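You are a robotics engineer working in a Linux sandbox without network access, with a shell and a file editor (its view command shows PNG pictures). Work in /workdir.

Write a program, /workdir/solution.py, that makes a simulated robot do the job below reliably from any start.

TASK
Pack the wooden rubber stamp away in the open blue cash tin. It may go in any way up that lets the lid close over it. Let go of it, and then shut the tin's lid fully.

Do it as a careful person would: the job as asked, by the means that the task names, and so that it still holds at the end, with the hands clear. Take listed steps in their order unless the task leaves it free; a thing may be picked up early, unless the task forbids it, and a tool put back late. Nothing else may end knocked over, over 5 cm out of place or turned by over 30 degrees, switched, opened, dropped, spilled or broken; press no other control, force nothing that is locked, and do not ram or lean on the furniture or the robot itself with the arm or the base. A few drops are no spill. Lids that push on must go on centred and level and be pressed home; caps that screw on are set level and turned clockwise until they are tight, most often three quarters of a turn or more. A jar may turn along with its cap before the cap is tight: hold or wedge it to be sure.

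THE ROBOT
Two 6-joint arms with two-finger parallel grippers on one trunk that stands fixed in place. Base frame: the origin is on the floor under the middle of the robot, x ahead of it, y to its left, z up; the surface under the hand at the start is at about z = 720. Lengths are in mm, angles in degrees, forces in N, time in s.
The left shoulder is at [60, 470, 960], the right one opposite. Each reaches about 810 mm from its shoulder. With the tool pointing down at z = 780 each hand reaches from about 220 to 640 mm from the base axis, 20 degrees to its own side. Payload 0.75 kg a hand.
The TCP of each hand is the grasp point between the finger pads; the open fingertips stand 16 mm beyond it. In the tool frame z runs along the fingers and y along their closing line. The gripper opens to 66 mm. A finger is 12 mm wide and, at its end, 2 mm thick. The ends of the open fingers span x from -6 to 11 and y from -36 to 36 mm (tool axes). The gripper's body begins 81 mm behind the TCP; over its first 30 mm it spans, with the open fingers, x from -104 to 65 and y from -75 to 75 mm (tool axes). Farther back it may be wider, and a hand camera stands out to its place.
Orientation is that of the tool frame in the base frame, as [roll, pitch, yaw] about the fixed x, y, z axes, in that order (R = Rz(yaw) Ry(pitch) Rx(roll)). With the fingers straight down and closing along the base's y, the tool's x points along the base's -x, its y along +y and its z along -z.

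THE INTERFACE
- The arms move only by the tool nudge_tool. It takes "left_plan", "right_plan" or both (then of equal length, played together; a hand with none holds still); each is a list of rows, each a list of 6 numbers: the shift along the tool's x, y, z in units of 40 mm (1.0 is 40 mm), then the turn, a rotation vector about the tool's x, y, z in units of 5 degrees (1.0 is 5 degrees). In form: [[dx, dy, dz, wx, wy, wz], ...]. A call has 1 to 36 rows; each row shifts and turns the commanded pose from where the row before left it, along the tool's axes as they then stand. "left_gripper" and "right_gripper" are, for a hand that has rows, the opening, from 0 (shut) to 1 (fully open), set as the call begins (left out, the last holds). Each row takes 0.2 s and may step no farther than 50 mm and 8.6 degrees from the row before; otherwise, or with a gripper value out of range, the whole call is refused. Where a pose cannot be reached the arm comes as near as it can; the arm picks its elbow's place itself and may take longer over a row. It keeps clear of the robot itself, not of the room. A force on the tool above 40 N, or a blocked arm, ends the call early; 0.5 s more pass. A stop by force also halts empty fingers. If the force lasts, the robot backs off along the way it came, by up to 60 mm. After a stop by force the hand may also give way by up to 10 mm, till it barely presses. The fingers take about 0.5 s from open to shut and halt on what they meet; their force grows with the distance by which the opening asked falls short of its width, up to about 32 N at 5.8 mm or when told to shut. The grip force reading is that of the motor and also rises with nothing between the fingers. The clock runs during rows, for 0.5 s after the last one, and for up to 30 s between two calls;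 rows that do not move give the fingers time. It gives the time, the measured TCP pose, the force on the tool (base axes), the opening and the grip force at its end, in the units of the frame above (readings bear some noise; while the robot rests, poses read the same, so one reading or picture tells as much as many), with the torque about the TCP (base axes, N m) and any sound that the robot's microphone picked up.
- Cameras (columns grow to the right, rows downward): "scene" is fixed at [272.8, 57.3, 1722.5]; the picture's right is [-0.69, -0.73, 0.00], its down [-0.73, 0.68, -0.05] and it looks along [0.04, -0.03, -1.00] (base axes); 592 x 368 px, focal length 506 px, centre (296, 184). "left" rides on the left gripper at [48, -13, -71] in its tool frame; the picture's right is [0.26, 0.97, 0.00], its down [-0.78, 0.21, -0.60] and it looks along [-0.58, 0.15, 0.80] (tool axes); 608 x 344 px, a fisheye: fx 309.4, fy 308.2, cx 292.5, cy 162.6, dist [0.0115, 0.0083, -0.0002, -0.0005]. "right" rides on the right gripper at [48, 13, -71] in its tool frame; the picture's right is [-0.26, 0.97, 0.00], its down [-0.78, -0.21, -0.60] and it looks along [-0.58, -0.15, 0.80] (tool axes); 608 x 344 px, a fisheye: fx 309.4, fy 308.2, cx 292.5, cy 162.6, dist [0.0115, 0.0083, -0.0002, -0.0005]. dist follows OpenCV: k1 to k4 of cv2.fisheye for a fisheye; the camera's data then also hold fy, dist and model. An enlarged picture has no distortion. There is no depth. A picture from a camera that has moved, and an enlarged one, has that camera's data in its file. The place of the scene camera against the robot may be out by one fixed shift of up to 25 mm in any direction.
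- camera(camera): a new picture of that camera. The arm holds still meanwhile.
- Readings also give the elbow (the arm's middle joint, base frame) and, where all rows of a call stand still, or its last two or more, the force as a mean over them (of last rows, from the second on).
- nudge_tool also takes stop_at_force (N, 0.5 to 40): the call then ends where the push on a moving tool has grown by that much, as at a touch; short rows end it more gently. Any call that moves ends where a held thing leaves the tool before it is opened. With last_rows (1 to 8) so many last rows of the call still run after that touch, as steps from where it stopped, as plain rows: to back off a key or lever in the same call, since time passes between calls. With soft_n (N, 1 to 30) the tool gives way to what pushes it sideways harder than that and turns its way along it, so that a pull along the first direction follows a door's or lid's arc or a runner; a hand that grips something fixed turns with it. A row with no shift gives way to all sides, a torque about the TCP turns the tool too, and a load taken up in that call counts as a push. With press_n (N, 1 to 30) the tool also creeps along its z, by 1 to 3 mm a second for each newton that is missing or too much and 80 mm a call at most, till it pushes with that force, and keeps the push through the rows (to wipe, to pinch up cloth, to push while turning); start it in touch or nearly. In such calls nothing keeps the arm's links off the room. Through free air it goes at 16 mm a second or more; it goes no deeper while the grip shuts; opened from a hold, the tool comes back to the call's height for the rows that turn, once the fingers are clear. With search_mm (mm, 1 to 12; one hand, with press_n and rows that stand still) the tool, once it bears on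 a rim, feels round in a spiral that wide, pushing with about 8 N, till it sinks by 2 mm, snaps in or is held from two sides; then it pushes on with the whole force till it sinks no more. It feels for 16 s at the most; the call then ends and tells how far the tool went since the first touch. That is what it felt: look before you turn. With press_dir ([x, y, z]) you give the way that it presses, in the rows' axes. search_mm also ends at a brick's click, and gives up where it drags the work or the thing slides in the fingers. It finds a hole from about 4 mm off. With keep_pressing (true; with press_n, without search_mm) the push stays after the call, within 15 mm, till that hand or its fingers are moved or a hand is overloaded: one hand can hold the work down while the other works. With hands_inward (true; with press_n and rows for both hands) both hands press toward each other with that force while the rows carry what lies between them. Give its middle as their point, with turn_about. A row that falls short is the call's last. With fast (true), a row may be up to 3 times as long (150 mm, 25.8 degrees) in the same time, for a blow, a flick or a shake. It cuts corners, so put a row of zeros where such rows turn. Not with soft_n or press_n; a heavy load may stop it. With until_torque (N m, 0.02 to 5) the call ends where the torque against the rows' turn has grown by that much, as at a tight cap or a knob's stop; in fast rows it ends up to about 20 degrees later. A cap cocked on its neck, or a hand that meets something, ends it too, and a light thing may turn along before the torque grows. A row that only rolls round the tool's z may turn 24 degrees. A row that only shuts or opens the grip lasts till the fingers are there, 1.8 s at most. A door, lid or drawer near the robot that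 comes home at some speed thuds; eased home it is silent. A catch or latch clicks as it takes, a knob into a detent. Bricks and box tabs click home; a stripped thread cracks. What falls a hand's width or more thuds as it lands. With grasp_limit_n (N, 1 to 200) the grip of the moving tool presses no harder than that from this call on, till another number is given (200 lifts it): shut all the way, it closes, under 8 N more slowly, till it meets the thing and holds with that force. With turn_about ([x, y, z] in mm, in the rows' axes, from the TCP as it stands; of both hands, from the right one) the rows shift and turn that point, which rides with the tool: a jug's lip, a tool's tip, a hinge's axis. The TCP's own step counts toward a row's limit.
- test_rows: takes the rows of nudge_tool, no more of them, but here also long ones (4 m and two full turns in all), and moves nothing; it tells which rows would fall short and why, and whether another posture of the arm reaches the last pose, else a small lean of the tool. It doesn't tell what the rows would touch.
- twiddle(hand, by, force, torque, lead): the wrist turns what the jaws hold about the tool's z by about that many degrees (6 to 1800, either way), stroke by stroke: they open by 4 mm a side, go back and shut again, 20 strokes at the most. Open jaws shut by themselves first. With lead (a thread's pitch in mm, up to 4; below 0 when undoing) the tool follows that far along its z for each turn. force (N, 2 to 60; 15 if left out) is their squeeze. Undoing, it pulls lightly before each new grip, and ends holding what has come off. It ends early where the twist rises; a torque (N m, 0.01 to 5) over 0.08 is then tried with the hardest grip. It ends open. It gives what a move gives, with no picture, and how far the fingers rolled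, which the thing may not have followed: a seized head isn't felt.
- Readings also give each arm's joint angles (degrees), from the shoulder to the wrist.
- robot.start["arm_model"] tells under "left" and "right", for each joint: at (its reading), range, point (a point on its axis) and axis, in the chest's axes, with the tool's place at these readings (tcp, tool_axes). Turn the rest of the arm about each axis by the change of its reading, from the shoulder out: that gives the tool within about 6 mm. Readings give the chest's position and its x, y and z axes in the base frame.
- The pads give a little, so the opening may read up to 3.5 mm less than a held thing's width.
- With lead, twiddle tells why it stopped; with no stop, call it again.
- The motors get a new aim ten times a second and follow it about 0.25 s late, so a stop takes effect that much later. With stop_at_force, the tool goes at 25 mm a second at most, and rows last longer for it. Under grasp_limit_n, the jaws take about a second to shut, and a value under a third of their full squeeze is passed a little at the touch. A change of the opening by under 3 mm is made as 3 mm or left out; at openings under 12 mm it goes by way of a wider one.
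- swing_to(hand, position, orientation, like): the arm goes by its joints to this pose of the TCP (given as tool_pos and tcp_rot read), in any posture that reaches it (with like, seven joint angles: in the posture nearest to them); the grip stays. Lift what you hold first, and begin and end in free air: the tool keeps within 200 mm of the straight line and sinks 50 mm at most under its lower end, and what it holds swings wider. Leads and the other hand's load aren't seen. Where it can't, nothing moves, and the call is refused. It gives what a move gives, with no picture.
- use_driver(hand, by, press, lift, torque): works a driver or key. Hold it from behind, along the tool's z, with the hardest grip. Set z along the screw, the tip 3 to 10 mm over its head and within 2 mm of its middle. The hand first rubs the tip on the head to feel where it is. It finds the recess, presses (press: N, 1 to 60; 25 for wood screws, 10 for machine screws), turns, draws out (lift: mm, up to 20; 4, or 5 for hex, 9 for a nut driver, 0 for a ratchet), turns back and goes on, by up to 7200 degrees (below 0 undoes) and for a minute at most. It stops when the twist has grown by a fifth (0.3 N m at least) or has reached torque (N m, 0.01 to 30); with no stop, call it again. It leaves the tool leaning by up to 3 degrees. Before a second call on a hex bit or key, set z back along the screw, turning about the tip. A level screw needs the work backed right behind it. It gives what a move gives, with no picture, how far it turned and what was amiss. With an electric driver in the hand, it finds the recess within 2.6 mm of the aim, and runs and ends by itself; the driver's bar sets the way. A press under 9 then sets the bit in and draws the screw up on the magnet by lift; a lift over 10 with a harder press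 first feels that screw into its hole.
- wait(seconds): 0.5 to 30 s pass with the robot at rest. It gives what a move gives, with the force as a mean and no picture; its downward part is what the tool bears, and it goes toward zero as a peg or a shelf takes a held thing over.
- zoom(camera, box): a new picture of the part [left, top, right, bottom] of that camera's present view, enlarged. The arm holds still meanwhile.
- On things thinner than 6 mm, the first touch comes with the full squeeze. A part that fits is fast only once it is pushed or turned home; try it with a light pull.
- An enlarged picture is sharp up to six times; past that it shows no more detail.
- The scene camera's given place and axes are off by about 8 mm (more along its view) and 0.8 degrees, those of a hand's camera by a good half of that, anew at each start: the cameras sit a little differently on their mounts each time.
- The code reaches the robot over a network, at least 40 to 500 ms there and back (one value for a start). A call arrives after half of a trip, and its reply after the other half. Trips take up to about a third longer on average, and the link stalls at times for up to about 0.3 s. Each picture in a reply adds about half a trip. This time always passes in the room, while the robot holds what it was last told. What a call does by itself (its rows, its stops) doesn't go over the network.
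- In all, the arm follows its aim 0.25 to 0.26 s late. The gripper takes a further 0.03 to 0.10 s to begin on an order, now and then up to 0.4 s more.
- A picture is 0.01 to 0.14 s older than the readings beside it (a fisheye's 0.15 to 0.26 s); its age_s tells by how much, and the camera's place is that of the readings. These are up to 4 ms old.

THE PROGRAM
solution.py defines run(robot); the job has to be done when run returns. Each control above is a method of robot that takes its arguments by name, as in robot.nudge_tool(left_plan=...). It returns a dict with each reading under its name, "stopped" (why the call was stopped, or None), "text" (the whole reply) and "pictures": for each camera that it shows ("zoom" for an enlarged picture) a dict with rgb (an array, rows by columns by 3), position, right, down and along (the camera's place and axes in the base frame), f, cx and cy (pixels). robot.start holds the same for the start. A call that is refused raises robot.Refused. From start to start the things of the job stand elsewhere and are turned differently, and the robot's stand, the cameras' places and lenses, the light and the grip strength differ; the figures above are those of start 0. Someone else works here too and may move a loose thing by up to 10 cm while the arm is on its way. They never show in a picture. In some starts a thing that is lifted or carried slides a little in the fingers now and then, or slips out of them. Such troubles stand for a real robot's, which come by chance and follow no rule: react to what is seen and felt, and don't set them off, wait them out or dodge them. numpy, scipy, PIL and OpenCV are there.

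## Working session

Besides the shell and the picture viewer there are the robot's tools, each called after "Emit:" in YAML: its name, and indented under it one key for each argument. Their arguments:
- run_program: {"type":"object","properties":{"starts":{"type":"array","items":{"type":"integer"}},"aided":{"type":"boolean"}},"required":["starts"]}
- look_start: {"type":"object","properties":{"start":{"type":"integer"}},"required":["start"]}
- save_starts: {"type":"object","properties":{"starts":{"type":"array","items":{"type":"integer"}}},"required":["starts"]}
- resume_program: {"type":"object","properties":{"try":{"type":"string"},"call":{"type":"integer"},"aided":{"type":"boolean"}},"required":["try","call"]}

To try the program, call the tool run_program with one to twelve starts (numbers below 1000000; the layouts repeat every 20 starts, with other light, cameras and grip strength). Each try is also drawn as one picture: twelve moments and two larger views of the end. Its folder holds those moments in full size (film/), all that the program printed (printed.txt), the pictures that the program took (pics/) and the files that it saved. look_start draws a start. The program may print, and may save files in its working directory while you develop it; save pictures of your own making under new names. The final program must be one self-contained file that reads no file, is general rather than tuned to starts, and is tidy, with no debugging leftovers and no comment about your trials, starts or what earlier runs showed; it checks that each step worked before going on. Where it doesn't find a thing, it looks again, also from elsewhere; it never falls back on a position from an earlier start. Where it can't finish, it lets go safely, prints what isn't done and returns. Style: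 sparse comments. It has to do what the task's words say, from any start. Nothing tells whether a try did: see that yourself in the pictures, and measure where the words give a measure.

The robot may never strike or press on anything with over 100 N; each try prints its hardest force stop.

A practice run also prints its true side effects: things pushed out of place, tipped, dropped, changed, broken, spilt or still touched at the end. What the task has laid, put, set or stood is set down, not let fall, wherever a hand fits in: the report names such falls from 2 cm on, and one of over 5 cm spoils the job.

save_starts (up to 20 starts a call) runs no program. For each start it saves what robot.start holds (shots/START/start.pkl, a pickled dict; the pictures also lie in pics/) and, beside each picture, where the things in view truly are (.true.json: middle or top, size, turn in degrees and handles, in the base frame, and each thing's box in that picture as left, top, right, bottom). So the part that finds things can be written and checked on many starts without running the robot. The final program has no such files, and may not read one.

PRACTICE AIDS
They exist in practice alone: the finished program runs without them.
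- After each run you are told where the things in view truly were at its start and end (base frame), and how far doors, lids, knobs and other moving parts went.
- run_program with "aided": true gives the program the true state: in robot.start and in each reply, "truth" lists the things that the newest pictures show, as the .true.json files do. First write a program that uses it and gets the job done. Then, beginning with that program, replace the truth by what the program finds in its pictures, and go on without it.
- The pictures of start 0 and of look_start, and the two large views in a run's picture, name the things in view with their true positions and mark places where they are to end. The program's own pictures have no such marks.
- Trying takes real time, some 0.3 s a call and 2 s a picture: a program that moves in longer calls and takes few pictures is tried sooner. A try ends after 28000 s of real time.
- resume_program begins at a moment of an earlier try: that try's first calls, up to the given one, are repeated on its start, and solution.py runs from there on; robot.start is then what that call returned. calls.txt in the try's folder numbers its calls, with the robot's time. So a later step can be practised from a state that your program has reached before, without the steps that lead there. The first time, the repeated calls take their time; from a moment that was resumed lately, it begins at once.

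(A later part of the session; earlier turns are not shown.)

```bash
cd /workdir && cat src/e_plan.py
```

```text
STAND = Box(np.zeros(3), np.eye(3), (-300, 172), (-620, 620), (700, 822))
PAD = np.array([2.5, 0, 2.0])
KNOB_WIDTH, RELEASE_OPENING = 31.0, 48.0


def penalty(value, wanted, scale):
    return (np.maximum(wanted - value, 0) / scale) ** 2


class Clutter:
    """Heights assumed for all that is not bare table: low near the job, tall farther off."""

    CELL, CORNER, SHAPE = 10.0, np.array([0.0, -900.0]), (120, 180)

    def __init__(self, view, tin, stamp):
        cells = np.moveaxis(np.indices(self.SHAPE), 0, -1) * self.CELL + self.CORNER
        points = np.dstack([cells, np.full(self.SHAPE, TABLE + 15)])
        known = tin.parts() + [STAND.corners()] + (stamp.parts() if stamp else [])
        covered = view.not_table() & ~grown(view.draw(known), 6) & ~view.hidden
        taken = sample(covered, view.project(points), -1.0)
        taken = (taken > 0.5) | ((taken < 0) & (cells[..., 0] > 400))
        away = tin.body().distance(points)
        if stamp:
            away = np.minimum(away, length(points - stamp.p))
        heights = taken * np.clip(60 + 1.5 * (away - 160), 60, 300)
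        self.tops = TABLE + ndimage.maximum_filter(heights, 5)

    def top(self, points):
        cell = np.round((points[..., :2] - self.CORNER) / self.CELL).astype(int)
        cell = np.clip(cell, 0, np.array(self.SHAPE) - 1)
        return self.tops[cell[..., 0], cell[..., 1]]


class Space:
    """What one arm has to keep clear of."""

    def __init__(self, side, boxes, clutter):
        self.side, self.boxes, self.clutter = side, boxes, clutter

    def adding(self, boxes):
        return Space(self.side, self.boxes + boxes, self.clutter)

    def hand(self, opening, held=None):
        balls = [finger_balls(opening), body_balls(self.side)]
        return np.vstack(balls + [held.balls()] if held else balls)

    def room(self, q, balls):
        """Least gaps to known things and to assumed ones. Fingertips may go near the table."""
        centres, radii = place_balls(self.side, q, balls)
        tips = radii < 8
        gaps = [box.distance(centres) for box in self.boxes] + [centres[..., 2] - TABLE + 8 * tips]
        over = centres[..., 2] - self.clutter.top(centres) + 60 * tips
        return (np.min(gaps, 0) - radii).min(-1), (over - radii).min(-1)

    def cost(self, q, balls):
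        """How awkward each posture is; infinite where it will not do."""
        cost = joint_cost(q)
        able = np.isfinite(cost)
        if able.any():
            gap, over = self.room(q[able], balls)
            cost[able] += np.where(gap > 4, penalty(gap, 18, 5) + penalty(over, 5, 15), np.inf)
        return cost

    def route(self, start, goal, balls):
        """Postures that lead to goal with room to spare, or None."""
        def rated(vias):
            path = fine_path(self.side, [start, *vias, goal], 15.0)
            gap, over = self.room(path, balls)
            if gap.min() < min(12, gap[0] - 2, gap[-1] - 2):
                return np.inf
            travel = length(np.diff(forward(self.side, path)[0], axis=0)).sum()
            return (len(path) + travel / 15 + penalty(gap, 45, 10).sum()
                    + penalty(over, 25, 15).sum())

        options = [[]]
        for rise in (50, 100, 170, 250, 330):
            a, b, m = (raised(self.side, q, rise) for q in (start, goal, (start + goal) / 2))
            options += [[a], [b], [m], [a, b]]
        costs = [rated(vias) for vias in options]
        rng = np.random.default_rng(0)
        for attempt in range(600):
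            best = int(np.argmin(costs))
            if np.isfinite(costs[best]) and (best == 0 or attempt >= 80):
                break
            base, scatter = (options[best], 1) if np.isfinite(costs[best]) else (options[12], 2.5)
            noise = rng.normal(size=(len(base), 6)) * [8, 8, 10, 25, 20, 25] * scatter
            options.append(list(np.clip(base + noise, JOINT_LOW, JOINT_HIGH)))
            costs.append(rated(options[-1]))
        best = int(np.argmin(costs))
        return options[best] + [goal] if np.isfinite(costs[best]) else None


def joint_cost(q):
    room, bend = joint_room(q), np.nan_to_num(np.abs(q[..., 4]))
    return np.where((room > 0) & (bend > 7), penalty(room, 14, 7) + penalty(bend, 22, 8), np.inf)


def chain_cost(q):
    """Cost of the wrist's spin along chains of nearby poses."""
    spin = np.nan_to_num(np.abs(np.diff(q, axis=-2)).max((-1, -2)), nan=999.0)
    return np.where(spin < 50, penalty(-spin, -20, 15), np.inf)


def raised(side, q, rise):
    p, R, _ = forward(side, q)
    shoulder = SHOULDER * [1, side, 1]
    wrist = p - HAND * R[:, 2] + rise * UP - shoulder
    wrist *= min(1, 570 / length(wrist))
    arm = joints_for(side, shoulder + wrist + HAND * R[:, 2], R, 1)[:3]
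    return np.clip(np.r_[arm, q[3:]], JOINT_LOW, JOINT_HIGH)


def fine_path(side, postures, step):
    """Even steps through the postures; a turn of one degree counts as 4 mm."""
    dense = np.vstack([np.linspace(a, b, 20) for a, b in zip(postures, postures[1:])])
    p, R, _ = forward(side, dense)
    sizes = np.max([length(np.diff(p, axis=0)), 4 * length(turn_vector(inverse(R[:-1]) @ R[1:])),
                    3 * np.abs(np.diff(dense, axis=0)).max(1)], 0)
    along = np.r_[0, np.cumsum(sizes + 1e-9)]
    at = np.linspace(0, along[-1], int(np.ceil(along[-1] / step)) + 1)
    return np.column_stack([np.interp(at, along, joint) for joint in dense.T])


def both_bends(side, p, R):
    """Joint angles of chains of poses, first with one bend of the wrist, then with the other."""
    R = np.broadcast_to(R, p.shape + (3,))
    return np.concatenate([joints_for(side, p, R, bend) for bend in (1, -1)])


def cheapest(bounds, full_cost, limit=np.inf):
    """Least full cost under limit and its index, trying candidates in order of their bounds."""
    order, found = np.argsort(bounds), None
    for k in range(0, len(order), 250):
        batch = order[k:k + 250]
        batch = batch[bounds[batch] < limit]
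        if not len(batch):
            break
        costs = full_cost(batch)
        if costs.min() < limit:
            limit, found = costs.min(), batch[costs.argmin()]
    return limit, found


def grasp_chain(knob, R):
    """TCP places for looking, gripping and having lifted."""
    grip, along = knob - R @ PAD, R[..., 2]
    return np.stack([grip - 60 * along + 8 * UP, grip, grip - 15 * along + 45 * UP], -2)


def grasp_turns(stamp):
    """Tool axes that take the knob with the fingers side by side."""
    heading, lean, flip = combinations(range(0, 360, 15), (0, 15, 30, 40, 50, 58, 66), (0, 180)).T
    across = stamp.R[:, 0 if stamp.upright() else 2]
    heading = heading + np.degrees(np.arctan2(across[1], across[0]))
    R = turn(UP, heading) @ turn(EY, -lean) @ DOWNWARD @ turn(UP, flip)
    _, skew, toward = (stamp.R[:, 2] @ R).T
    return R[(np.abs(skew) < 0.3) & (toward < 0.55) & ((lean > 0) | (flip == 0))]


def grasp_costs(space, stamp, points, R):
    """Costs and postures of grasps at these points, with either bend of the wrist."""
    q = both_bends(space.side, grasp_chain(points, R), R[:, None])
    return space.cost(q, space.hand(stamp.approach_opening())).max(1) + chain_cost(q), q


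def grasps(spaces, stamp):
    """All ways to take the stamp, best first: (cost, space, postures, stamp in the tool's axes)."""
    R, found = grasp_turns(stamp), []
    for space in spaces:
        costs, q = grasp_costs(space, stamp, stamp.grip_point(), R)
        for k in np.flatnonzero(np.isfinite(costs)):
            held = stamp.seen_from(*forward(space.side, q[k, 1])[:2])
            found.append((costs[k] + 8 * abs(held.R[1, 2]), space, q[k], held))
    return sorted(found, key=lambda grasp: grasp[0])


def lying_turns():
    """Turns in which the stamp may be let go so that it settles lying, and what each costs."""
    rolls = [r + d for r in (90, 270) for d in (-16, 0, 16)] + [0, 180]
    heading, rise, roll = combinations(range(0, 360, 15), (5, 12, 20), rolls).T
    off_flat = np.abs(roll % 180 - 90)
    cost = (rise / 10) ** 2 + np.where(off_flat > 45, 9, off_flat / 6)
    return turn(UP, heading) @ turn(EY, 90 - rise) @ turn(UP, roll), cost


def plan_release(space, held, turns, turn_costs, spots, spot_cost, start, limit):
    """The cheapest way to set the held stamp on one of the spots: (cost, postures) or None."""
    R = turns @ held.R.T
    steep = R[:, 2, 2] < -0.4
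    R, turn_costs = R[steep], turn_costs[steep]
    if not len(R) or not len(spots):
        return None
    extent = held.extremes() @ inverse(R)
    middle = (extent.min(1) + extent.max(1)) / 2
    middle[:, 2] = extent[..., 2].min(1)
    p = spots[:, None] - middle
    base = (turn_costs + spot_cost(p[:, :, None] + extent)).ravel()
    able = np.flatnonzero(base < limit)
    if not len(able):
        return None
    chain = p.reshape(-1, 1, 3)[able] + np.outer([80, 40, 0], UP)
    q = both_bends(space.side, chain, R[able % len(R), None])
    base = np.tile(base[able], 2) + chain_cost(q)
    if start is not None:
        base += np.nan_to_num(np.abs(q[:, 0] - start).max(1)) / 150
    balls = space.hand(RELEASE_OPENING)
    cost, k = cheapest(base + joint_cost(q).max(1),
                       lambda batch: base[batch] + space.cost(q[batch], balls).max(1), limit)
    return None if k is None else (cost, q[k])


def plan_packing(space, tin, held, start=None, limit=np.inf):
    def wall_cost(points):
        local = np.abs((points - tin.p) @ tin.R[:, :2])
        gap = ([tin.HALF_X - 3, tin.HALF_Y - 3] - local).min((-1, -2))
        return np.where(gap > 7, penalty(gap, 22, 6), np.inf)

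    turns, costs = lying_turns()
    spots = combinations(np.linspace(-72, 72, 7), np.linspace(-36, 36, 5), [tin.FLOOR])
    spots = tin.p + spots @ tin.R.T
    return plan_release(space, held, tin.R @ turns, costs, spots, wall_cost, start, limit)


def plan_pick(spaces, stamp, plan_next, limit=np.inf):
    """The grasp that goes best with the release after it: (cost, side, postures) or None."""
    best = None
    for cost, space, q, held in grasps(spaces, stamp):
        if cost + 0.5 >= limit:
            break
        release = plan_next(space, held, q[-1], limit - cost - 0.2)
        if release:
            limit = cost + release[0]
            best = (limit, space.side, q)
    return best


class Stopover:
    """Free spots on the table, rated by how well a hand could pack the stamp from there."""

    YAWS = turn(UP, np.arange(0, 360, 20))

    def __init__(self, spaces, tin, stamp):
        self.turns = self.YAWS @ stamp.R
        spots = combinations(range(260, 580, 40), range(-280, 281, 40), [TABLE])
        around = spots[:, None] + combinations((-35, 0, 35), (-35, 0, 35), [0])
        self.spots = spots[(spaces[0].clutter.top(around) <= TABLE).all(1) & self.clear(tin, spots)]
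        self.costs = np.full((len(self.spots), len(self.YAWS)), np.inf)
        if not len(self.spots):
            return
        under = np.r_[stamp.middle[:2], stamp.lowest()]
        points = (self.spots[:, None] + self.YAWS @ (stamp.grip_point() - under)).reshape(-1, 3)
        turns = grasp_turns(stamp)
        square = np.abs(turns[:, :, 1] @ stamp.R[:, :2])
        for space, R in itertools.product(spaces, turns[square.max(1) > 0.99]):
            packing = plan_packing(space, tin, stamp.seen_from(stamp.grip_point() - R @ PAD, R),
                                   limit=min(self.costs.min() + 3, 20))
            if packing:
                tiled = np.tile(self.YAWS @ R, (len(self.spots), 1, 1))
                costs = grasp_costs(space, stamp, points, tiled)[0].reshape(2, *self.costs.shape)
                self.costs = np.minimum(self.costs, packing[0] + costs.min(0))
        self.costs += length(self.spots - under)[:, None] / 150

    @staticmethod
    def clear(tin, spots):
        shell = tin.lid()[0]
        return (tin.body().distance(spots) > 75) & (shell.distance(spots + 180 * UP) > 90)

    def plan(self, space, tin, held, start, limit=np.inf):
        costs = np.where(self.clear(tin, self.spots)[:, None], self.costs, np.inf)
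        return plan_release(space, held, self.turns, np.zeros(len(self.turns)), self.spots,
                            lambda points: costs, start, limit)


def lid_poses(tin, rim, lower, angle, stance, out=0.0):
    """Tool poses that carry a point of the lid's rim on one finger, the other above the lid.

    stance is the tool's heading, dip and roll against the lid; lower picks the finger.
    """
    heading, dip, roll = np.moveaxis(stance, -1, 0)
    level = np.column_stack([EX, -UP, EY])
    R = turn(UP, heading) @ turn(EX, -dip) @ level @ turn(UP, roll + 90 * (1 - lower))
    depth = np.clip(30 - 0.6 * dip, 17, 42)
    touch = np.stack(np.broadcast_arrays(PAD[0], lower * FULL_OPENING / 2, 16 - depth), -1)
    p = rim - apply(R, touch) - np.asarray(out)[..., None] * turn(UP, heading)[..., 1]
    hinge, lid = tin.lid_frame(angle)
    return hinge + apply(lid, p), lid @ R


class LidPath:
    """The open fingers slide over the lid's rim, tip it, bear it down and slide out."""

    STEPS = 12

    def __init__(self, side, rim, lower, first, last, end):
        self.side, self.rim, self.lower = side, rim, lower
        self.first, self.last, self.end = first, last, end
        self.bend = None

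    def poses(self, tin, start):
        share = np.r_[0, np.linspace(0, 1, self.STEPS + 1), 1]
        out = np.r_[60, np.zeros(self.STEPS + 1), 35]
        angles = (start - 5) * (1 - share) + self.end * share
        first, last = self.first[..., None, :], self.last[..., None, :]
        stance = first + (last - first) * share[:, None]
        return *lid_poses(tin, self.rim, self.lower, angles, stance, out), angles


def lid_cost(space, tin, q, angle):
    """Cost of postures at the lid, which only the fingers may come near."""
    lids = [Tin(tin.p, tin.yaw, a).lid() for a in (angle, min(angle + 10, tin.angle))]
    return space.adding([tin.body()] + lids[0] + lids[1]).cost(q, body_balls(space.side))


def plan_lid(spaces, tin, gap):
    """The cheapest path that bears the lid down until this gap is left at the finger, or None."""
    front, edge = 2 * tin.HALF_Y + 2, tin.HALF_X
    rims = [((x, front, 0), 180) for x in (-95, -65, 65, 95)]
    rims += [((s * edge, front - 30, 0), s * 90) for s in (-1, 1)]
    best, limit = None, np.inf
    for space, (rim, inward), lower, bend in itertools.product(spaces, rims, (1, -1), (1, -1)):
        end = np.degrees(gap / rim[1])

        def able(stances, angle):
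            taste = (stances[:, 0] / 25) ** 2 + (stances[:, 2] / 15) ** 2
            stances = stances + [inward, 0, 0]
            q = joints_for(space.side, *lid_poses(tin, rim, lower, angle, stances), bend)
            cost = lid_cost(space, tin, q, angle)
            keep = cost + taste < limit
            return stances[keep], taste[keep], cost[keep]

        turns, rolls = (-30, -15, 0, 15, 30), (-15, 0, 15)
        first, taste_a, cost_a = able(combinations(turns, (-12, 0, 12, 25), rolls), tin.angle - 5)
        last, taste_b, cost_b = able(combinations(turns, (30, 37), rolls), end)
        a, b = np.indices((len(first), len(last))).reshape(2, -1)
        taste = taste_a[a] + taste_b[b]

        def full_cost(batch):
            path = LidPath(space.side, rim, lower, first[a[batch]], last[b[batch]], end)
            p, R, angles = path.poses(tin, tin.angle)
            q = joints_for(space.side, p, R, bend)
            costs = [lid_cost(space, tin, q[:, k], angle) for k, angle in enumerate(angles)]
            return taste[batch] + chain_cost(q) + np.max(costs, 0)

        limit, k = cheapest(taste + np.maximum(cost_a[a], cost_b[b]), full_cost, limit)
        if k is not None:
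            best = LidPath(space.side, rim, lower, first[a[k]], last[b[k]], end)
            best.bend, best.cost = bend, limit
    return best
```

```bash
cd /workdir && cat src/f_job.py dev/devtools.py dev/build.py
```

```text
class Setback(Exception):
    """A step did not go as planned; look again and retry."""


class Arm:
    PARK = np.array([16.0, -34.0, 113.0, 0.0, 101.0, 16.0])

    def __init__(self, robot, side, belief):
        self.robot, self.side, self.belief = robot, side, belief
        self.name = NAMES[side]
        self.reply = robot.start
        self.command = read_pose(self.reply, self.name)
        self.trim = np.zeros(3)
        self.held = None

    def joints(self):
        return np.delete(np.array(self.reply[self.name + "_joint angles"], float), 2)

    def posture(self):
        return self.joints() + self.belief.offsets(self.side)

    def pose(self):
        return self.belief.tool(self.side, *read_pose(self.reply, self.name), self.joints())

    def opening(self):
        return self.reply[self.name + "_opening"]

    def balls(self):
        hand = np.vstack([finger_balls(self.opening()), body_balls(self.side)])
        centres, radii = place_balls(self.side, self.posture(), hand)
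        upper = np.linspace(SHOULDER * [1, self.side, 1], centres[-1], 8)
        return np.vstack([centres, upper]), np.r_[radii, np.full(8, 45.0)]

    def send(self, rows, **options):
        for k in range(0, len(rows), 36):
            try:
                self.reply = self.robot.nudge_tool(**{self.name + "_plan": rows[k:k + 36]}, **options)
            except self.robot.Refused as refusal:
                self.command = read_pose(self.reply, self.name)
                raise Setback(f"a move was refused: {refusal}") from None
            log_move(self)  # DEV
            if self.reply["stopped"]:
                self.command, self.trim = read_pose(self.reply, self.name), np.zeros(3)
                raise Setback(f"the {self.name} arm stopped: {self.reply['stopped']}")

    def grip(self, opening):
        self.send([[0.0] * 6] * 4, **{self.name + "_gripper": float(opening / FULL_OPENING)})

    def follow(self, postures, step, trim):
        """Go through true postures in joint space, ending with this trim on the command."""
        path = fine_path(self.side, [self.posture(), *postures], step)
        path = np.vstack([path[0], 0.6 * path[0] + 0.4 * path[1], path[1:-1],
                          0.4 * path[-2] + 0.6 * path[-1], path[-1]])
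        places, axes, _ = forward(self.side, path - self.belief.offsets(self.side))
        lead, twist = self.command[0] - places[0], turn_vector(self.command[1] @ axes[0].T)
        fade = np.clip(1 - np.arange(len(path)) / min(len(path) - 1, 6), 0, 1)
        places = places + trim + fade[:, None] * (lead - trim)
        axes = turn(twist, fade) @ axes
        shifts = apply(inverse(axes[:-1]), np.diff(places, axis=0))
        turns = turn_vector(inverse(axes[:-1]) @ axes[1:])
        self.command, self.trim = (places[-1], axes[-1]), trim
        self.send(np.hstack([shifts / 40, turns / 5]).tolist() + [[0.0] * 6])

    def travel(self, space, goal):
        """Go to a posture, around whatever is in the way."""
        for _ in range(3):
            route = space.route(self.posture(), goal, space.hand(self.opening(), self.held))
            if route is None:
                raise Setback(f"there is no free way for the {self.name} arm")
            self.follow(route, 22.0 if self.held else 28.0, np.zeros(3))
            (p, R), (place, axes, _) = self.pose(), forward(self.side, goal)
            if length(p - place) < 22 and length(turn_vector(R @ axes.T)) < 4:
                return
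            self.command = read_pose(self.reply, self.name)
        raise Setback(f"the {self.name} arm did not get where it was sent")

    def glide(self, places, axes, step=10.0):
        """Go through nearby true poses."""
        q, postures = self.posture(), []
        for p, R in zip(places, axes):
            options = [joints_for(self.side, p, R, bend) for bend in (1, -1)]
            last, q = q, min(options, key=lambda option: np.abs(option - q).max())
            if not np.abs(q - last).max() < 70 or joint_room(q) < -5:
                raise Setback(f"the {self.name} arm cannot reach")
            postures.append(q)
        self.follow(postures, step, self.trim)

    def move(self, p, R, within=None, step=10.0):
        """Go straight to a pose; with a tolerance, trim away what the soft joints leave."""
        here, axes = self.pose()
        shares = np.linspace(0, 1, 2 + int(length(p - here) / 15))[1:]
        self.glide(here + np.outer(shares, p - here), turn(turn_vector(R @ axes.T), shares) @ axes, step)
        if within:
            self.settle(p, within)

    def settle(self, p, within):
        for _ in range(5):
            error = p - self.pose()[0]
            log("   settle", error)  # DEV
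            if length(error) < within or length(self.trim + 0.8 * error) > 25:
                return
            (place, axes), shift = self.command, 0.8 * error
            self.command, self.trim = (place + shift, axes), self.trim + shift
            self.send([(axes.T @ shift / 40).tolist() + [0.0] * 3, [0.0] * 6])


class Job:
    WIDE, FINGERTIPS = (0.1, 0.0, 0.88, 0.58), (0.2, 0.06, 0.76, 0.62)

    def __init__(self, robot):
        self.robot = robot
        mounts = {}
        for side, name in NAMES.items():
            (p, R), view = read_pose(robot.start, name), View(robot.start["pictures"][name])
            mounts[side] = R.T @ (view.p - p), R.T @ view.R
        self.belief = Belief(mounts)
        self.arms = {side: Arm(robot, side, self.belief) for side in NAMES}
        self.overview = View(robot.start["pictures"]["scene"])
        self.stamp = self.clutter = None
        self.calibrated = self.packed = self.shut = False

    # Looking

    def zoom(self, camera, box):
        return self.robot.zoom(camera=camera, box=[int(v) for v in box])["pictures"]["zoom"]

    def scene_view(self, points=None):
        """A picture from above, enlarged around the points if any are given."""
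        if points is None:
            view = View(self.robot.camera(camera="scene")["pictures"]["scene"])
        else:
            self.belief.aim(self.overview)
            pixels, size = self.overview.project(points), np.array(self.overview.shape[::-1])
            low = np.clip(pixels.min(0) - 38, 0, size - 40)
            view = View(self.zoom("scene", [*low, *np.clip(pixels.max(0) + 38, low + 40, size)]))
        self.belief.aim(view)
        for arm in self.arms.values():
            centres, radii = arm.balls()
            view.hide_balls(centres, radii + 10)
            if arm.held:
                view.hidden |= grown(view.draw(arm.held.carried_by(*arm.pose()).parts()), 8)
        return view

    def hand_view(self, arm, part=WIDE):
        height, width = self.robot.start["pictures"][arm.name]["rgb"].shape[:2]
        picture = self.zoom(arm.name, np.multiply(part, [width, height] * 2))
        view = View(picture, arm.side, arm.joints())
        self.belief.aim(view)
        p, R = self.belief.tool_in(view)
        view.hidden = grown(view.draw([p + f @ R.T for f in finger_parts(arm.opening())]), 6)
        view.hide_balls(*self.arms[-arm.side].balls())
        return view

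    def see_tin(self, view):
        """Update the belief from a picture in which the stamp may cover part of the tin."""
        hidden = view.hidden
        stamps = [arm.held.carried_by(*arm.pose()) for arm in self.arms.values() if arm.held]
        for stamp in stamps + ([self.stamp] if self.stamp else []):
            view.hidden = view.hidden | grown(grown(view.draw(stamp.parts()), 20) & (view.blue < 0.2), 3)
        seen = self.belief.see_tin(view)
        view.hidden = hidden
        return seen

    def find_tin(self):
        """Find the tin from above, where it was or wherever it is now."""
        if self.clutter and self.see_tin(self.scene_view(np.vstack(self.belief.tin().parts()))):
            return True
        guess = search_tin(self.scene_view())
        if guess is None:
            return False
        before = self.belief.mean.copy(), self.belief.cov.copy()
        self.belief.assume_tin(guess)
        if self.see_tin(self.scene_view(np.vstack(guess.parts()))):
            return True
        self.belief.mean, self.belief.cov = before
        return False

    def check_tin(self, view):
        """Whether the tin is still about where it was; the belief follows it if it is not."""
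        before = np.vstack(self.belief.tin().parts())
        if not self.see_tin(view):
            if not self.find_tin():
                raise Setback("the tin is not where it was")
            self.see_tin(view)
        return length(np.vstack(self.belief.tin().parts()) - before).max() < 10

    def stamp_in(self, view):
        """The stamp, if this picture shows it; blobs seen from above are enlarged first."""
        tin, best = self.belief.tin(), (0.5, None)
        found = [(view.on_plane(centroid(blob), TABLE + 30), blob) for blob in wooden_blobs(view)]
        found = [(spot, blob) for spot, blob in found if length(spot - tin.p) < 600]
        for spot, blob in sorted(found, key=lambda f: -view.log[..., 0][f[1]].mean())[:4]:
            close = view
            if not view.side:
                close = self.scene_view(spot[None])
                blob = min(wooden_blobs(close), default=None,
                           key=lambda b: length(centroid(b) - close.project(spot)))
            if blob is not None:
                close.hide_before(tin.walls() + tin.lid(), spot)
                best = max(best, search_stamp(close, blob, tin), key=lambda b: b[0])
                log("stamp?", spot, round(best[0], 2))  # DEV
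                show(close, best[1].parts() if best[1] else [], "stamp")  # DEV
            if best[0] > 0.65:
                break
        return best[1]

    def find_stamp(self):
        """Look from above, then with the hands' cameras from several places."""
        stamp = self.stamp_in(self.overview)
        tin = self.belief.tin()
        behind = tin.p - 200 * tin.R[:, 1]
        spots = [tin.p, behind, *combinations((330, 560), (-250, 0, 250), [TABLE])]
        for spot in spots:
            if stamp:
                break
            arm = self.arms[1 if spot[1] < 0 else -1]
            if self.go_and_face(arm, spot):
                stamp = self.stamp_in(self.hand_view(arm))
        return stamp

    def go_and_face(self, arm, spot, unlike=None):
        """Bring the hand's camera to a clear view of the spot from well above it."""
        self.park(self.arms[-arm.side])
        space = self.space(arm.side)
        heading, lean, roll, distance = combinations(range(0, 360, 30), (0, 15, 30, 45),
                                                     range(0, 360, 45), (220, 270)).T
        R = turn(UP, heading) @ turn(EY, -lean) @ DOWNWARD @ turn(UP, roll)
        p = spot + 50 * UP - distance[:, None] * R[..., 2] - 25 * R[..., 0]
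        q = both_bends(arm.side, p, R)
        cost = joint_cost(q) + np.tile(lean, 2) / 30
        able = np.flatnonzero(np.isfinite(cost))
        if not len(able):
            return False
        q, (gap, over) = q[able], space.room(q[able], space.hand(FULL_OPENING))
        cost = cost[able] + penalty(gap, 70, 10) + penalty(over, 40, 15)
        cost += np.abs(q - arm.posture()).max(1) / 60
        if unlike is not None:
            cost += penalty(np.abs(q - unlike)[:, 3:].sum(1), 150, 30)
        arm.travel(space, q[cost.argmin()])
        return True

    def calibrate(self):
        """Tie the arms and all cameras together by looking at the fingertips and at the tin."""
        for arm in self.arms.values():
            seen, last = 0, None
            for _ in range(4):
                if seen == 2 or not self.go_and_face(arm, self.belief.tin().p, last):
                    break
                self.belief.see_fingers(self.hand_view(arm, self.FINGERTIPS), arm.opening())
                view, last = self.hand_view(arm), arm.posture()
                seen += self.see_tin(view) or (self.find_tin() and self.see_tin(view))
            self.park(arm)
        self.calibrated = True

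    def survey(self):
        """With both arms out of the way, find the tin, the stamp and what else is about."""
        for arm in sorted(self.arms.values(), key=lambda a: a.pose()[0][2]):
            self.park(arm)
        if not (self.find_tin() or self.find_tin_by_hand()):
            raise Setback("the tin was not found")
        self.overview = self.scene_view()
        self.clutter = Clutter(self.overview, self.belief.tin(), self.stamp)
        if not self.calibrated:
            self.calibrate()
            return self.survey()
        tin = self.belief.tin()
        if tin.angle > 60:
            self.stamp = self.find_stamp()
            self.packed = bool(self.stamp) and tin.holds(self.stamp)
            if self.stamp is None:
                raise Setback("the stamp was not found")
            self.clutter = Clutter(self.overview, tin, self.stamp)
        log_state(self)  # DEV

    def find_tin_by_hand(self):
        for arm in self.arms.values():
            arm.follow([arm.PARK + [30, 25, -35, 0, -10, 0]], 28.0, np.zeros(3))
            view = self.hand_view(arm)
            arm.follow([arm.PARK], 28.0, np.zeros(3))
            guess = search_tin(view)
            if guess:
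                self.belief.assume_tin(guess)
                if self.see_tin(view):
                    return True
        return False

    # Moving

    def space(self, side, with_tin=True, with_stamp=True):
        centres, radii = self.arms[-side].balls()
        spans = zip((centres - radii[:, None]).min(0), (centres + radii[:, None]).max(0))
        boxes, tin = [STAND, Box(np.zeros(3), np.eye(3), *spans)], self.belief.tin()
        if not self.parked(self.arms[-side]):
            boxes.pop()
        if with_tin:
            boxes += tin.walls() + tin.lid()
        if with_stamp and self.stamp:
            boxes.append(self.stamp.box())
        return Space(side, boxes, self.clutter)

    @staticmethod
    def parked(arm):
        return np.abs(arm.posture() - arm.PARK).max() < 8

    def park(self, arm):
        if self.parked(arm):
            return
        if self.clutter:
            arm.travel(self.space(arm.side), arm.PARK)
        else:
            arm.follow([raised(arm.side, arm.posture(), 30), arm.PARK], 28.0, np.zeros(3))

    # The stamp

    def move_stamp(self):
        """Carry the stamp into the tin or, if that is awkward, to a better place to start from."""
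        def packing(space, held, start, limit=np.inf):
            return plan_packing(space, self.belief.tin(), held, start, limit)

        def stopping(space, held, start, limit=np.inf):
            return stopover.plan(space, self.belief.tin(), held, start, limit)

        spaces = [self.space(side, with_stamp=False) for side in self.arms]
        pick, release = plan_pick(spaces, self.stamp, packing), packing
        if pick is None or pick[0] > 8:
            stopover = Stopover(spaces, self.belief.tin(), self.stamp)
            other = plan_pick(spaces, self.stamp, stopping, pick[0] - 4 if pick else np.inf)
            if other:
                pick, release = other, stopping
        if pick is None:
            raise Setback("neither hand can bring the stamp to the tin")
        log("PLAN", release.__name__, pick[:2], pick[2][1])  # DEV
        arm = self.arms[pick[1]]
        self.park(self.arms[-arm.side])
        self.pick_up(arm, pick[2])
        self.set_down(arm, release)

    def refit_stamp(self, view, stamp, spread, tries):
        """The stamp as a hand's camera sees it, or None; spread maps guesses to its changes."""
        match, x, _ = best_fit(view, view.wood, lambda x: stamp.changed(spread @ x).parts(), 6, 0.75, tries)
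        log("refit", round(match, 2), spread @ x)  # DEV
        show(view, stamp.changed(spread @ x).parts(), "refit")  # DEV
        return stamp.changed(spread @ x) if match > 0.5 else None

    def pick_up(self, arm, postures):
        if abs(arm.opening() - self.stamp.approach_opening()) > 3:
            arm.grip(self.stamp.approach_opening())
        R, planned = forward(arm.side, postures[1])[1], self.stamp
        arm.travel(self.space(arm.side), postures[0])
        for short in (25, 0):
            view, tin = self.hand_view(arm), self.belief.tin()
            view.hide_before(tin.walls() + tin.lid(), self.stamp.middle)
            stamp = self.refit_stamp(view, self.stamp, np.diag([7, 7, 4, 1.5, 1.5, 6]), 4)
            if stamp is None or length(stamp.extremes() - planned.extremes()).max() > 25:
                self.stamp = stamp
                arm.move(grasp_chain(planned.grip_point(), R)[0] + 30 * UP, R)
                raise Setback("the stamp is not where it was")
            self.stamp = stamp
            _, grip, lifted = grasp_chain(stamp.grip_point(), R)
            arm.move(grip - short * R[:, 2], R, within=2.5 if short else 1.8)
        arm.grip(0)
        log("opening", arm.opening())  # DEV
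        if abs(arm.opening() - KNOB_WIDTH + 1.5) > 5:
            self.let_go(arm, -40 * R[:, 2] + 20 * UP)
            raise Setback("the fingers did not get the knob")
        arm.held, self.stamp = self.stamp.seen_from(*arm.pose()), None
        arm.held = Stamp(arm.held.p - arm.held.knob[1] * EY, arm.held.R)
        arm.move(lifted, R)

    def check_grip(self, arm, view):
        """See how the stamp sits in the fingers now."""
        if arm.opening() < 8:
            raise Setback("the stamp slipped out")
        p, R = self.belief.tool_in(view)
        spread = np.kron(np.eye(2), R) * [3, 1.5, 3, 4, 15, 4]
        stamp = self.refit_stamp(view, arm.held.carried_by(p, R), spread, 12)
        if stamp:
            arm.held = stamp.seen_from(p, R)

    def set_down(self, arm, plan):
        self.check_grip(arm, self.hand_view(arm))
        for _ in range(5):
            space, planned = self.space(arm.side), arm.held
            release = plan(space, planned, arm.posture())
            if release is None:
                raise Setback("there is no way to set the stamp down as it is held")
            log("RELEASE", round(release[0], 1), release[1][-1])  # DEV
            arm.travel(space, release[1][0])
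            view = self.hand_view(arm)
            self.check_grip(arm, view)
            if self.check_tin(view) and length(arm.held.extremes() - planned.extremes()).max() < 10:
                break
        else:
            raise Setback("the tin or the stamp keeps shifting")
        p, R, _ = forward(arm.side, release[1][-1])
        p = p + (planned.carried_by(p, R).lowest() - arm.held.carried_by(p, R).lowest()) * UP
        arm.move(p + 55 * UP, R, within=4)
        arm.move(p + 15 * UP, R, within=2.5)
        arm.move(p, R, within=2, step=4.0)
        log_state(self)  # DEV
        self.let_go(arm, 80 * UP)

    def let_go(self, arm, away):
        p, R = arm.pose()
        if arm.held:
            self.stamp, arm.held = arm.held.carried_by(p, R), None
        arm.grip(RELEASE_OPENING)
        arm.move(p + away, R)

    # The lid

    def close_lid(self):
        spaces = [self.space(side, False, False) for side in self.arms]
        paths = (plan_lid(spaces, self.belief.tin(), gap) for gap in (12, 50, 100, 160))
        path = next(filter(None, paths), None)
        if path is None:
            raise Setback("neither hand can reach the lid")
        log("LID", path.side, path.rim, path.first, path.last, path.lower)  # DEV
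        arm = self.arms[path.side]
        self.park(self.arms[-arm.side])
        if arm.opening() < FULL_OPENING - 3:
            arm.grip(FULL_OPENING)
        start = self.belief.tin().angle
        places, axes, angles = path.poses(self.belief.tin(), start)
        arm.travel(self.space(arm.side), joints_for(arm.side, places[0], axes[0], path.bend))
        if not self.check_tin(self.hand_view(arm)):
            raise Setback("the tin has been moved")
        places, axes, _ = path.poses(self.belief.tin(), start)
        arm.move(places[0], axes[0], within=3)
        arm.move(places[1], axes[1], within=3)
        arm.glide(places[2:-3], axes[2:-3], 8.0)
        self.belief.assume_lid(angles[-4], 6)
        self.see_tin(self.hand_view(arm))
        log_state(self)  # DEV
        places, axes, _ = path.poses(self.belief.tin(), start)
        arm.move(places[-3], axes[-3], within=2, step=6.0)
        arm.move(places[-2], axes[-2], within=2, step=4.0)
        log_state(self)  # DEV
        arm.move(places[-1], axes[-1], step=3.0)
        self.belief.assume_lid(0, 4)
        self.see_tin(self.hand_view(arm))
        log_state(self)  # DEV
        self.shut = self.belief.tin().angle < 1.2

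    def work(self):
        for _ in range(3):
            self.survey()
            if self.shut:
                return
            if self.packed:
                self.close_lid()
            else:
                self.move_stamp()
        self.survey()


def run(robot):
    log_begin(robot)  # DEV
    Job(robot).work()


import pickle, time
np.set_printoptions(precision=1, suppress=True, linewidth=200)
_DEV = dict(n=0, out=None, truth={}, t=0)


def log(*a):
    if _DEV["out"]:
        print(*a, file=_DEV["out"])


def log_begin(robot):
    _DEV["out"] = open("out.txt", "w", buffering=1)
    _DEV["truth"] = {t["name"]: t for t in robot.start.get("truth", [])[::-1]}


def show(v, parts, tag):
    if not _DEV["out"]:
        return
    im = v.rgb[..., ::-1].copy()
    im[v.hidden] = im[v.hidden] * 0.7 + np.array([0, 0, 70])
    if len(parts):
        a, b, s, n = outline(v, parts, 4)
        P = v.project(np.vstack(parts))
        for p in P[a] * (1 - s) + P[b] * s:
            cv2.circle(im, tuple(int(round(t)) for t in p), 1, (0, 255, 0), -1)
    _DEV["n"] += 1
    cv2.imwrite(f"d{_DEV['n']:02d}_{tag}.jpg", im)
    log(f"     -> d{_DEV['n']:02d}")


def log_move(arm):
    r = arm.reply
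    extra = {k: v for k, v in r.items() if not k.startswith(("left", "right", "chest")) and k not in ("t", "text", "truth", "pictures", "stopped")}
    p, R = read_pose(r, arm.name)
    log("  mv", arm.name, r["t"], arm.pose()[0], "lag", p - arm.command[0], round(float(length(turn_vector(R @ arm.command[1].T))), 1), "F", r[arm.name + "_ft_force"], "q", arm.joints().round(), "op", arm.opening(), r["stopped"] or "", ("EXTRA", extra) if extra else "")


def log_state(job):
    tin = job.belief.tin()
    st = job.stamp
    for a in job.arms.values():
        if a.held:
            st = a.held.carried_by(*a.pose())
    log("STATE tin", tin.p[:2], round(tin.yaw, 1), round(tin.angle, 1), "stamp", st and (st.middle, st.R[:, 2].round(2).tolist(), round(float(np.degrees(np.arctan2(st.R[1, 0], st.R[0, 0]))))), "packed", job.packed, "cpu", round(time.process_time()))
    if "truth" in job.robot.start:
        T = {t["name"]: t for t in job.robot.camera(camera="scene")["truth"][::-1]}
        s, c, l = (T.get(k, {}) for k in ("rubber stamp", "cash tin", "cash tin lid"))
        log("TRUTH tin", c.get("top"), c.get("yaw"), l.get("now"), "stamp", s.get("centre"), s.get("yaw"), s.get("tilt"), s.get("foot_top_z"))
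    log("  cal", job.belief.mean[:30])
import sys,glob
s=''.join(open(f).read() for f in sorted(glob.glob('/workdir/src/*.py')))
if 'final' in sys.argv: s=''.join(l for l in s.splitlines(True) if not l.rstrip().endswith('# DEV'))
else: s+=open('/workdir/dev/devtools.py').read()
for f in sys.argv[1:]:
    if f.endswith('.py'): s+=open(f).read()
open('/workdir/solution.py','w').write(s);compile(s,'s','exec');print(len(s.splitlines()),'lines')
```

Emit:
run_program:
  starts: [0]
  aided: true

```text
start 0: the program ran to its end; ended at 163 s after 81 calls; force stops 0; side effects: none; picture: runs/007_start0/film.png
truly, at the start (base frame, mm): rubber stamp middle [307.0, -163.0, 759.0], turned 97.0 degrees; cash tin top [455.0, 37.0, 724.0], turned 170.0 degrees; cash tin lid middle [477.0, 165.0, 854.0], turned to 105.0 degrees (shut 0.0, open 105.0); cash tin middle [455.0, 37.0, 746.0], turned 170.0 degrees; bench scale tare button middle [514.0, 275.0, 739.0], slid to -0.0 (shut 0.0, open 2.0); dial middle [640.0, -215.0, 768.0], turned to 0.0 degrees (shut 0.0, open 355.0); kitchen timer middle [640.0, -215.0, 737.0], turned -90.0 degrees; ink pad middle [560.0, -340.0, 728.0], turned -90.0 degrees
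truly, at the end (base frame, mm): rubber stamp middle [409.0, 55.0, 740.0], turned -11.0 degrees; cash tin top [435.0, 40.0, 724.0], turned 167.0 degrees; cash tin lid middle [434.0, 37.0, 796.0], turned to -0.0 degrees (shut 0.0, open 105.0)
truly, parts that move: cash tin lid turns from 0 (shut) to 105 (open) degrees: 105 at the start, -0 to 105 on the way, -0 at the end; bench scale tare button slides from 0 (shut) to 2 (open) mm: -0 at the start, -0 to -0 on the way, -0 at the end; dial turns from 0 (shut) to 355 (open) degrees: 0 at the start, 0 to 0 on the way, 0 at the end; thermostat dial turns from 0 (shut) to 180 (open) degrees: 0 at the start, 0 to 0 on the way, 0 at the end
```

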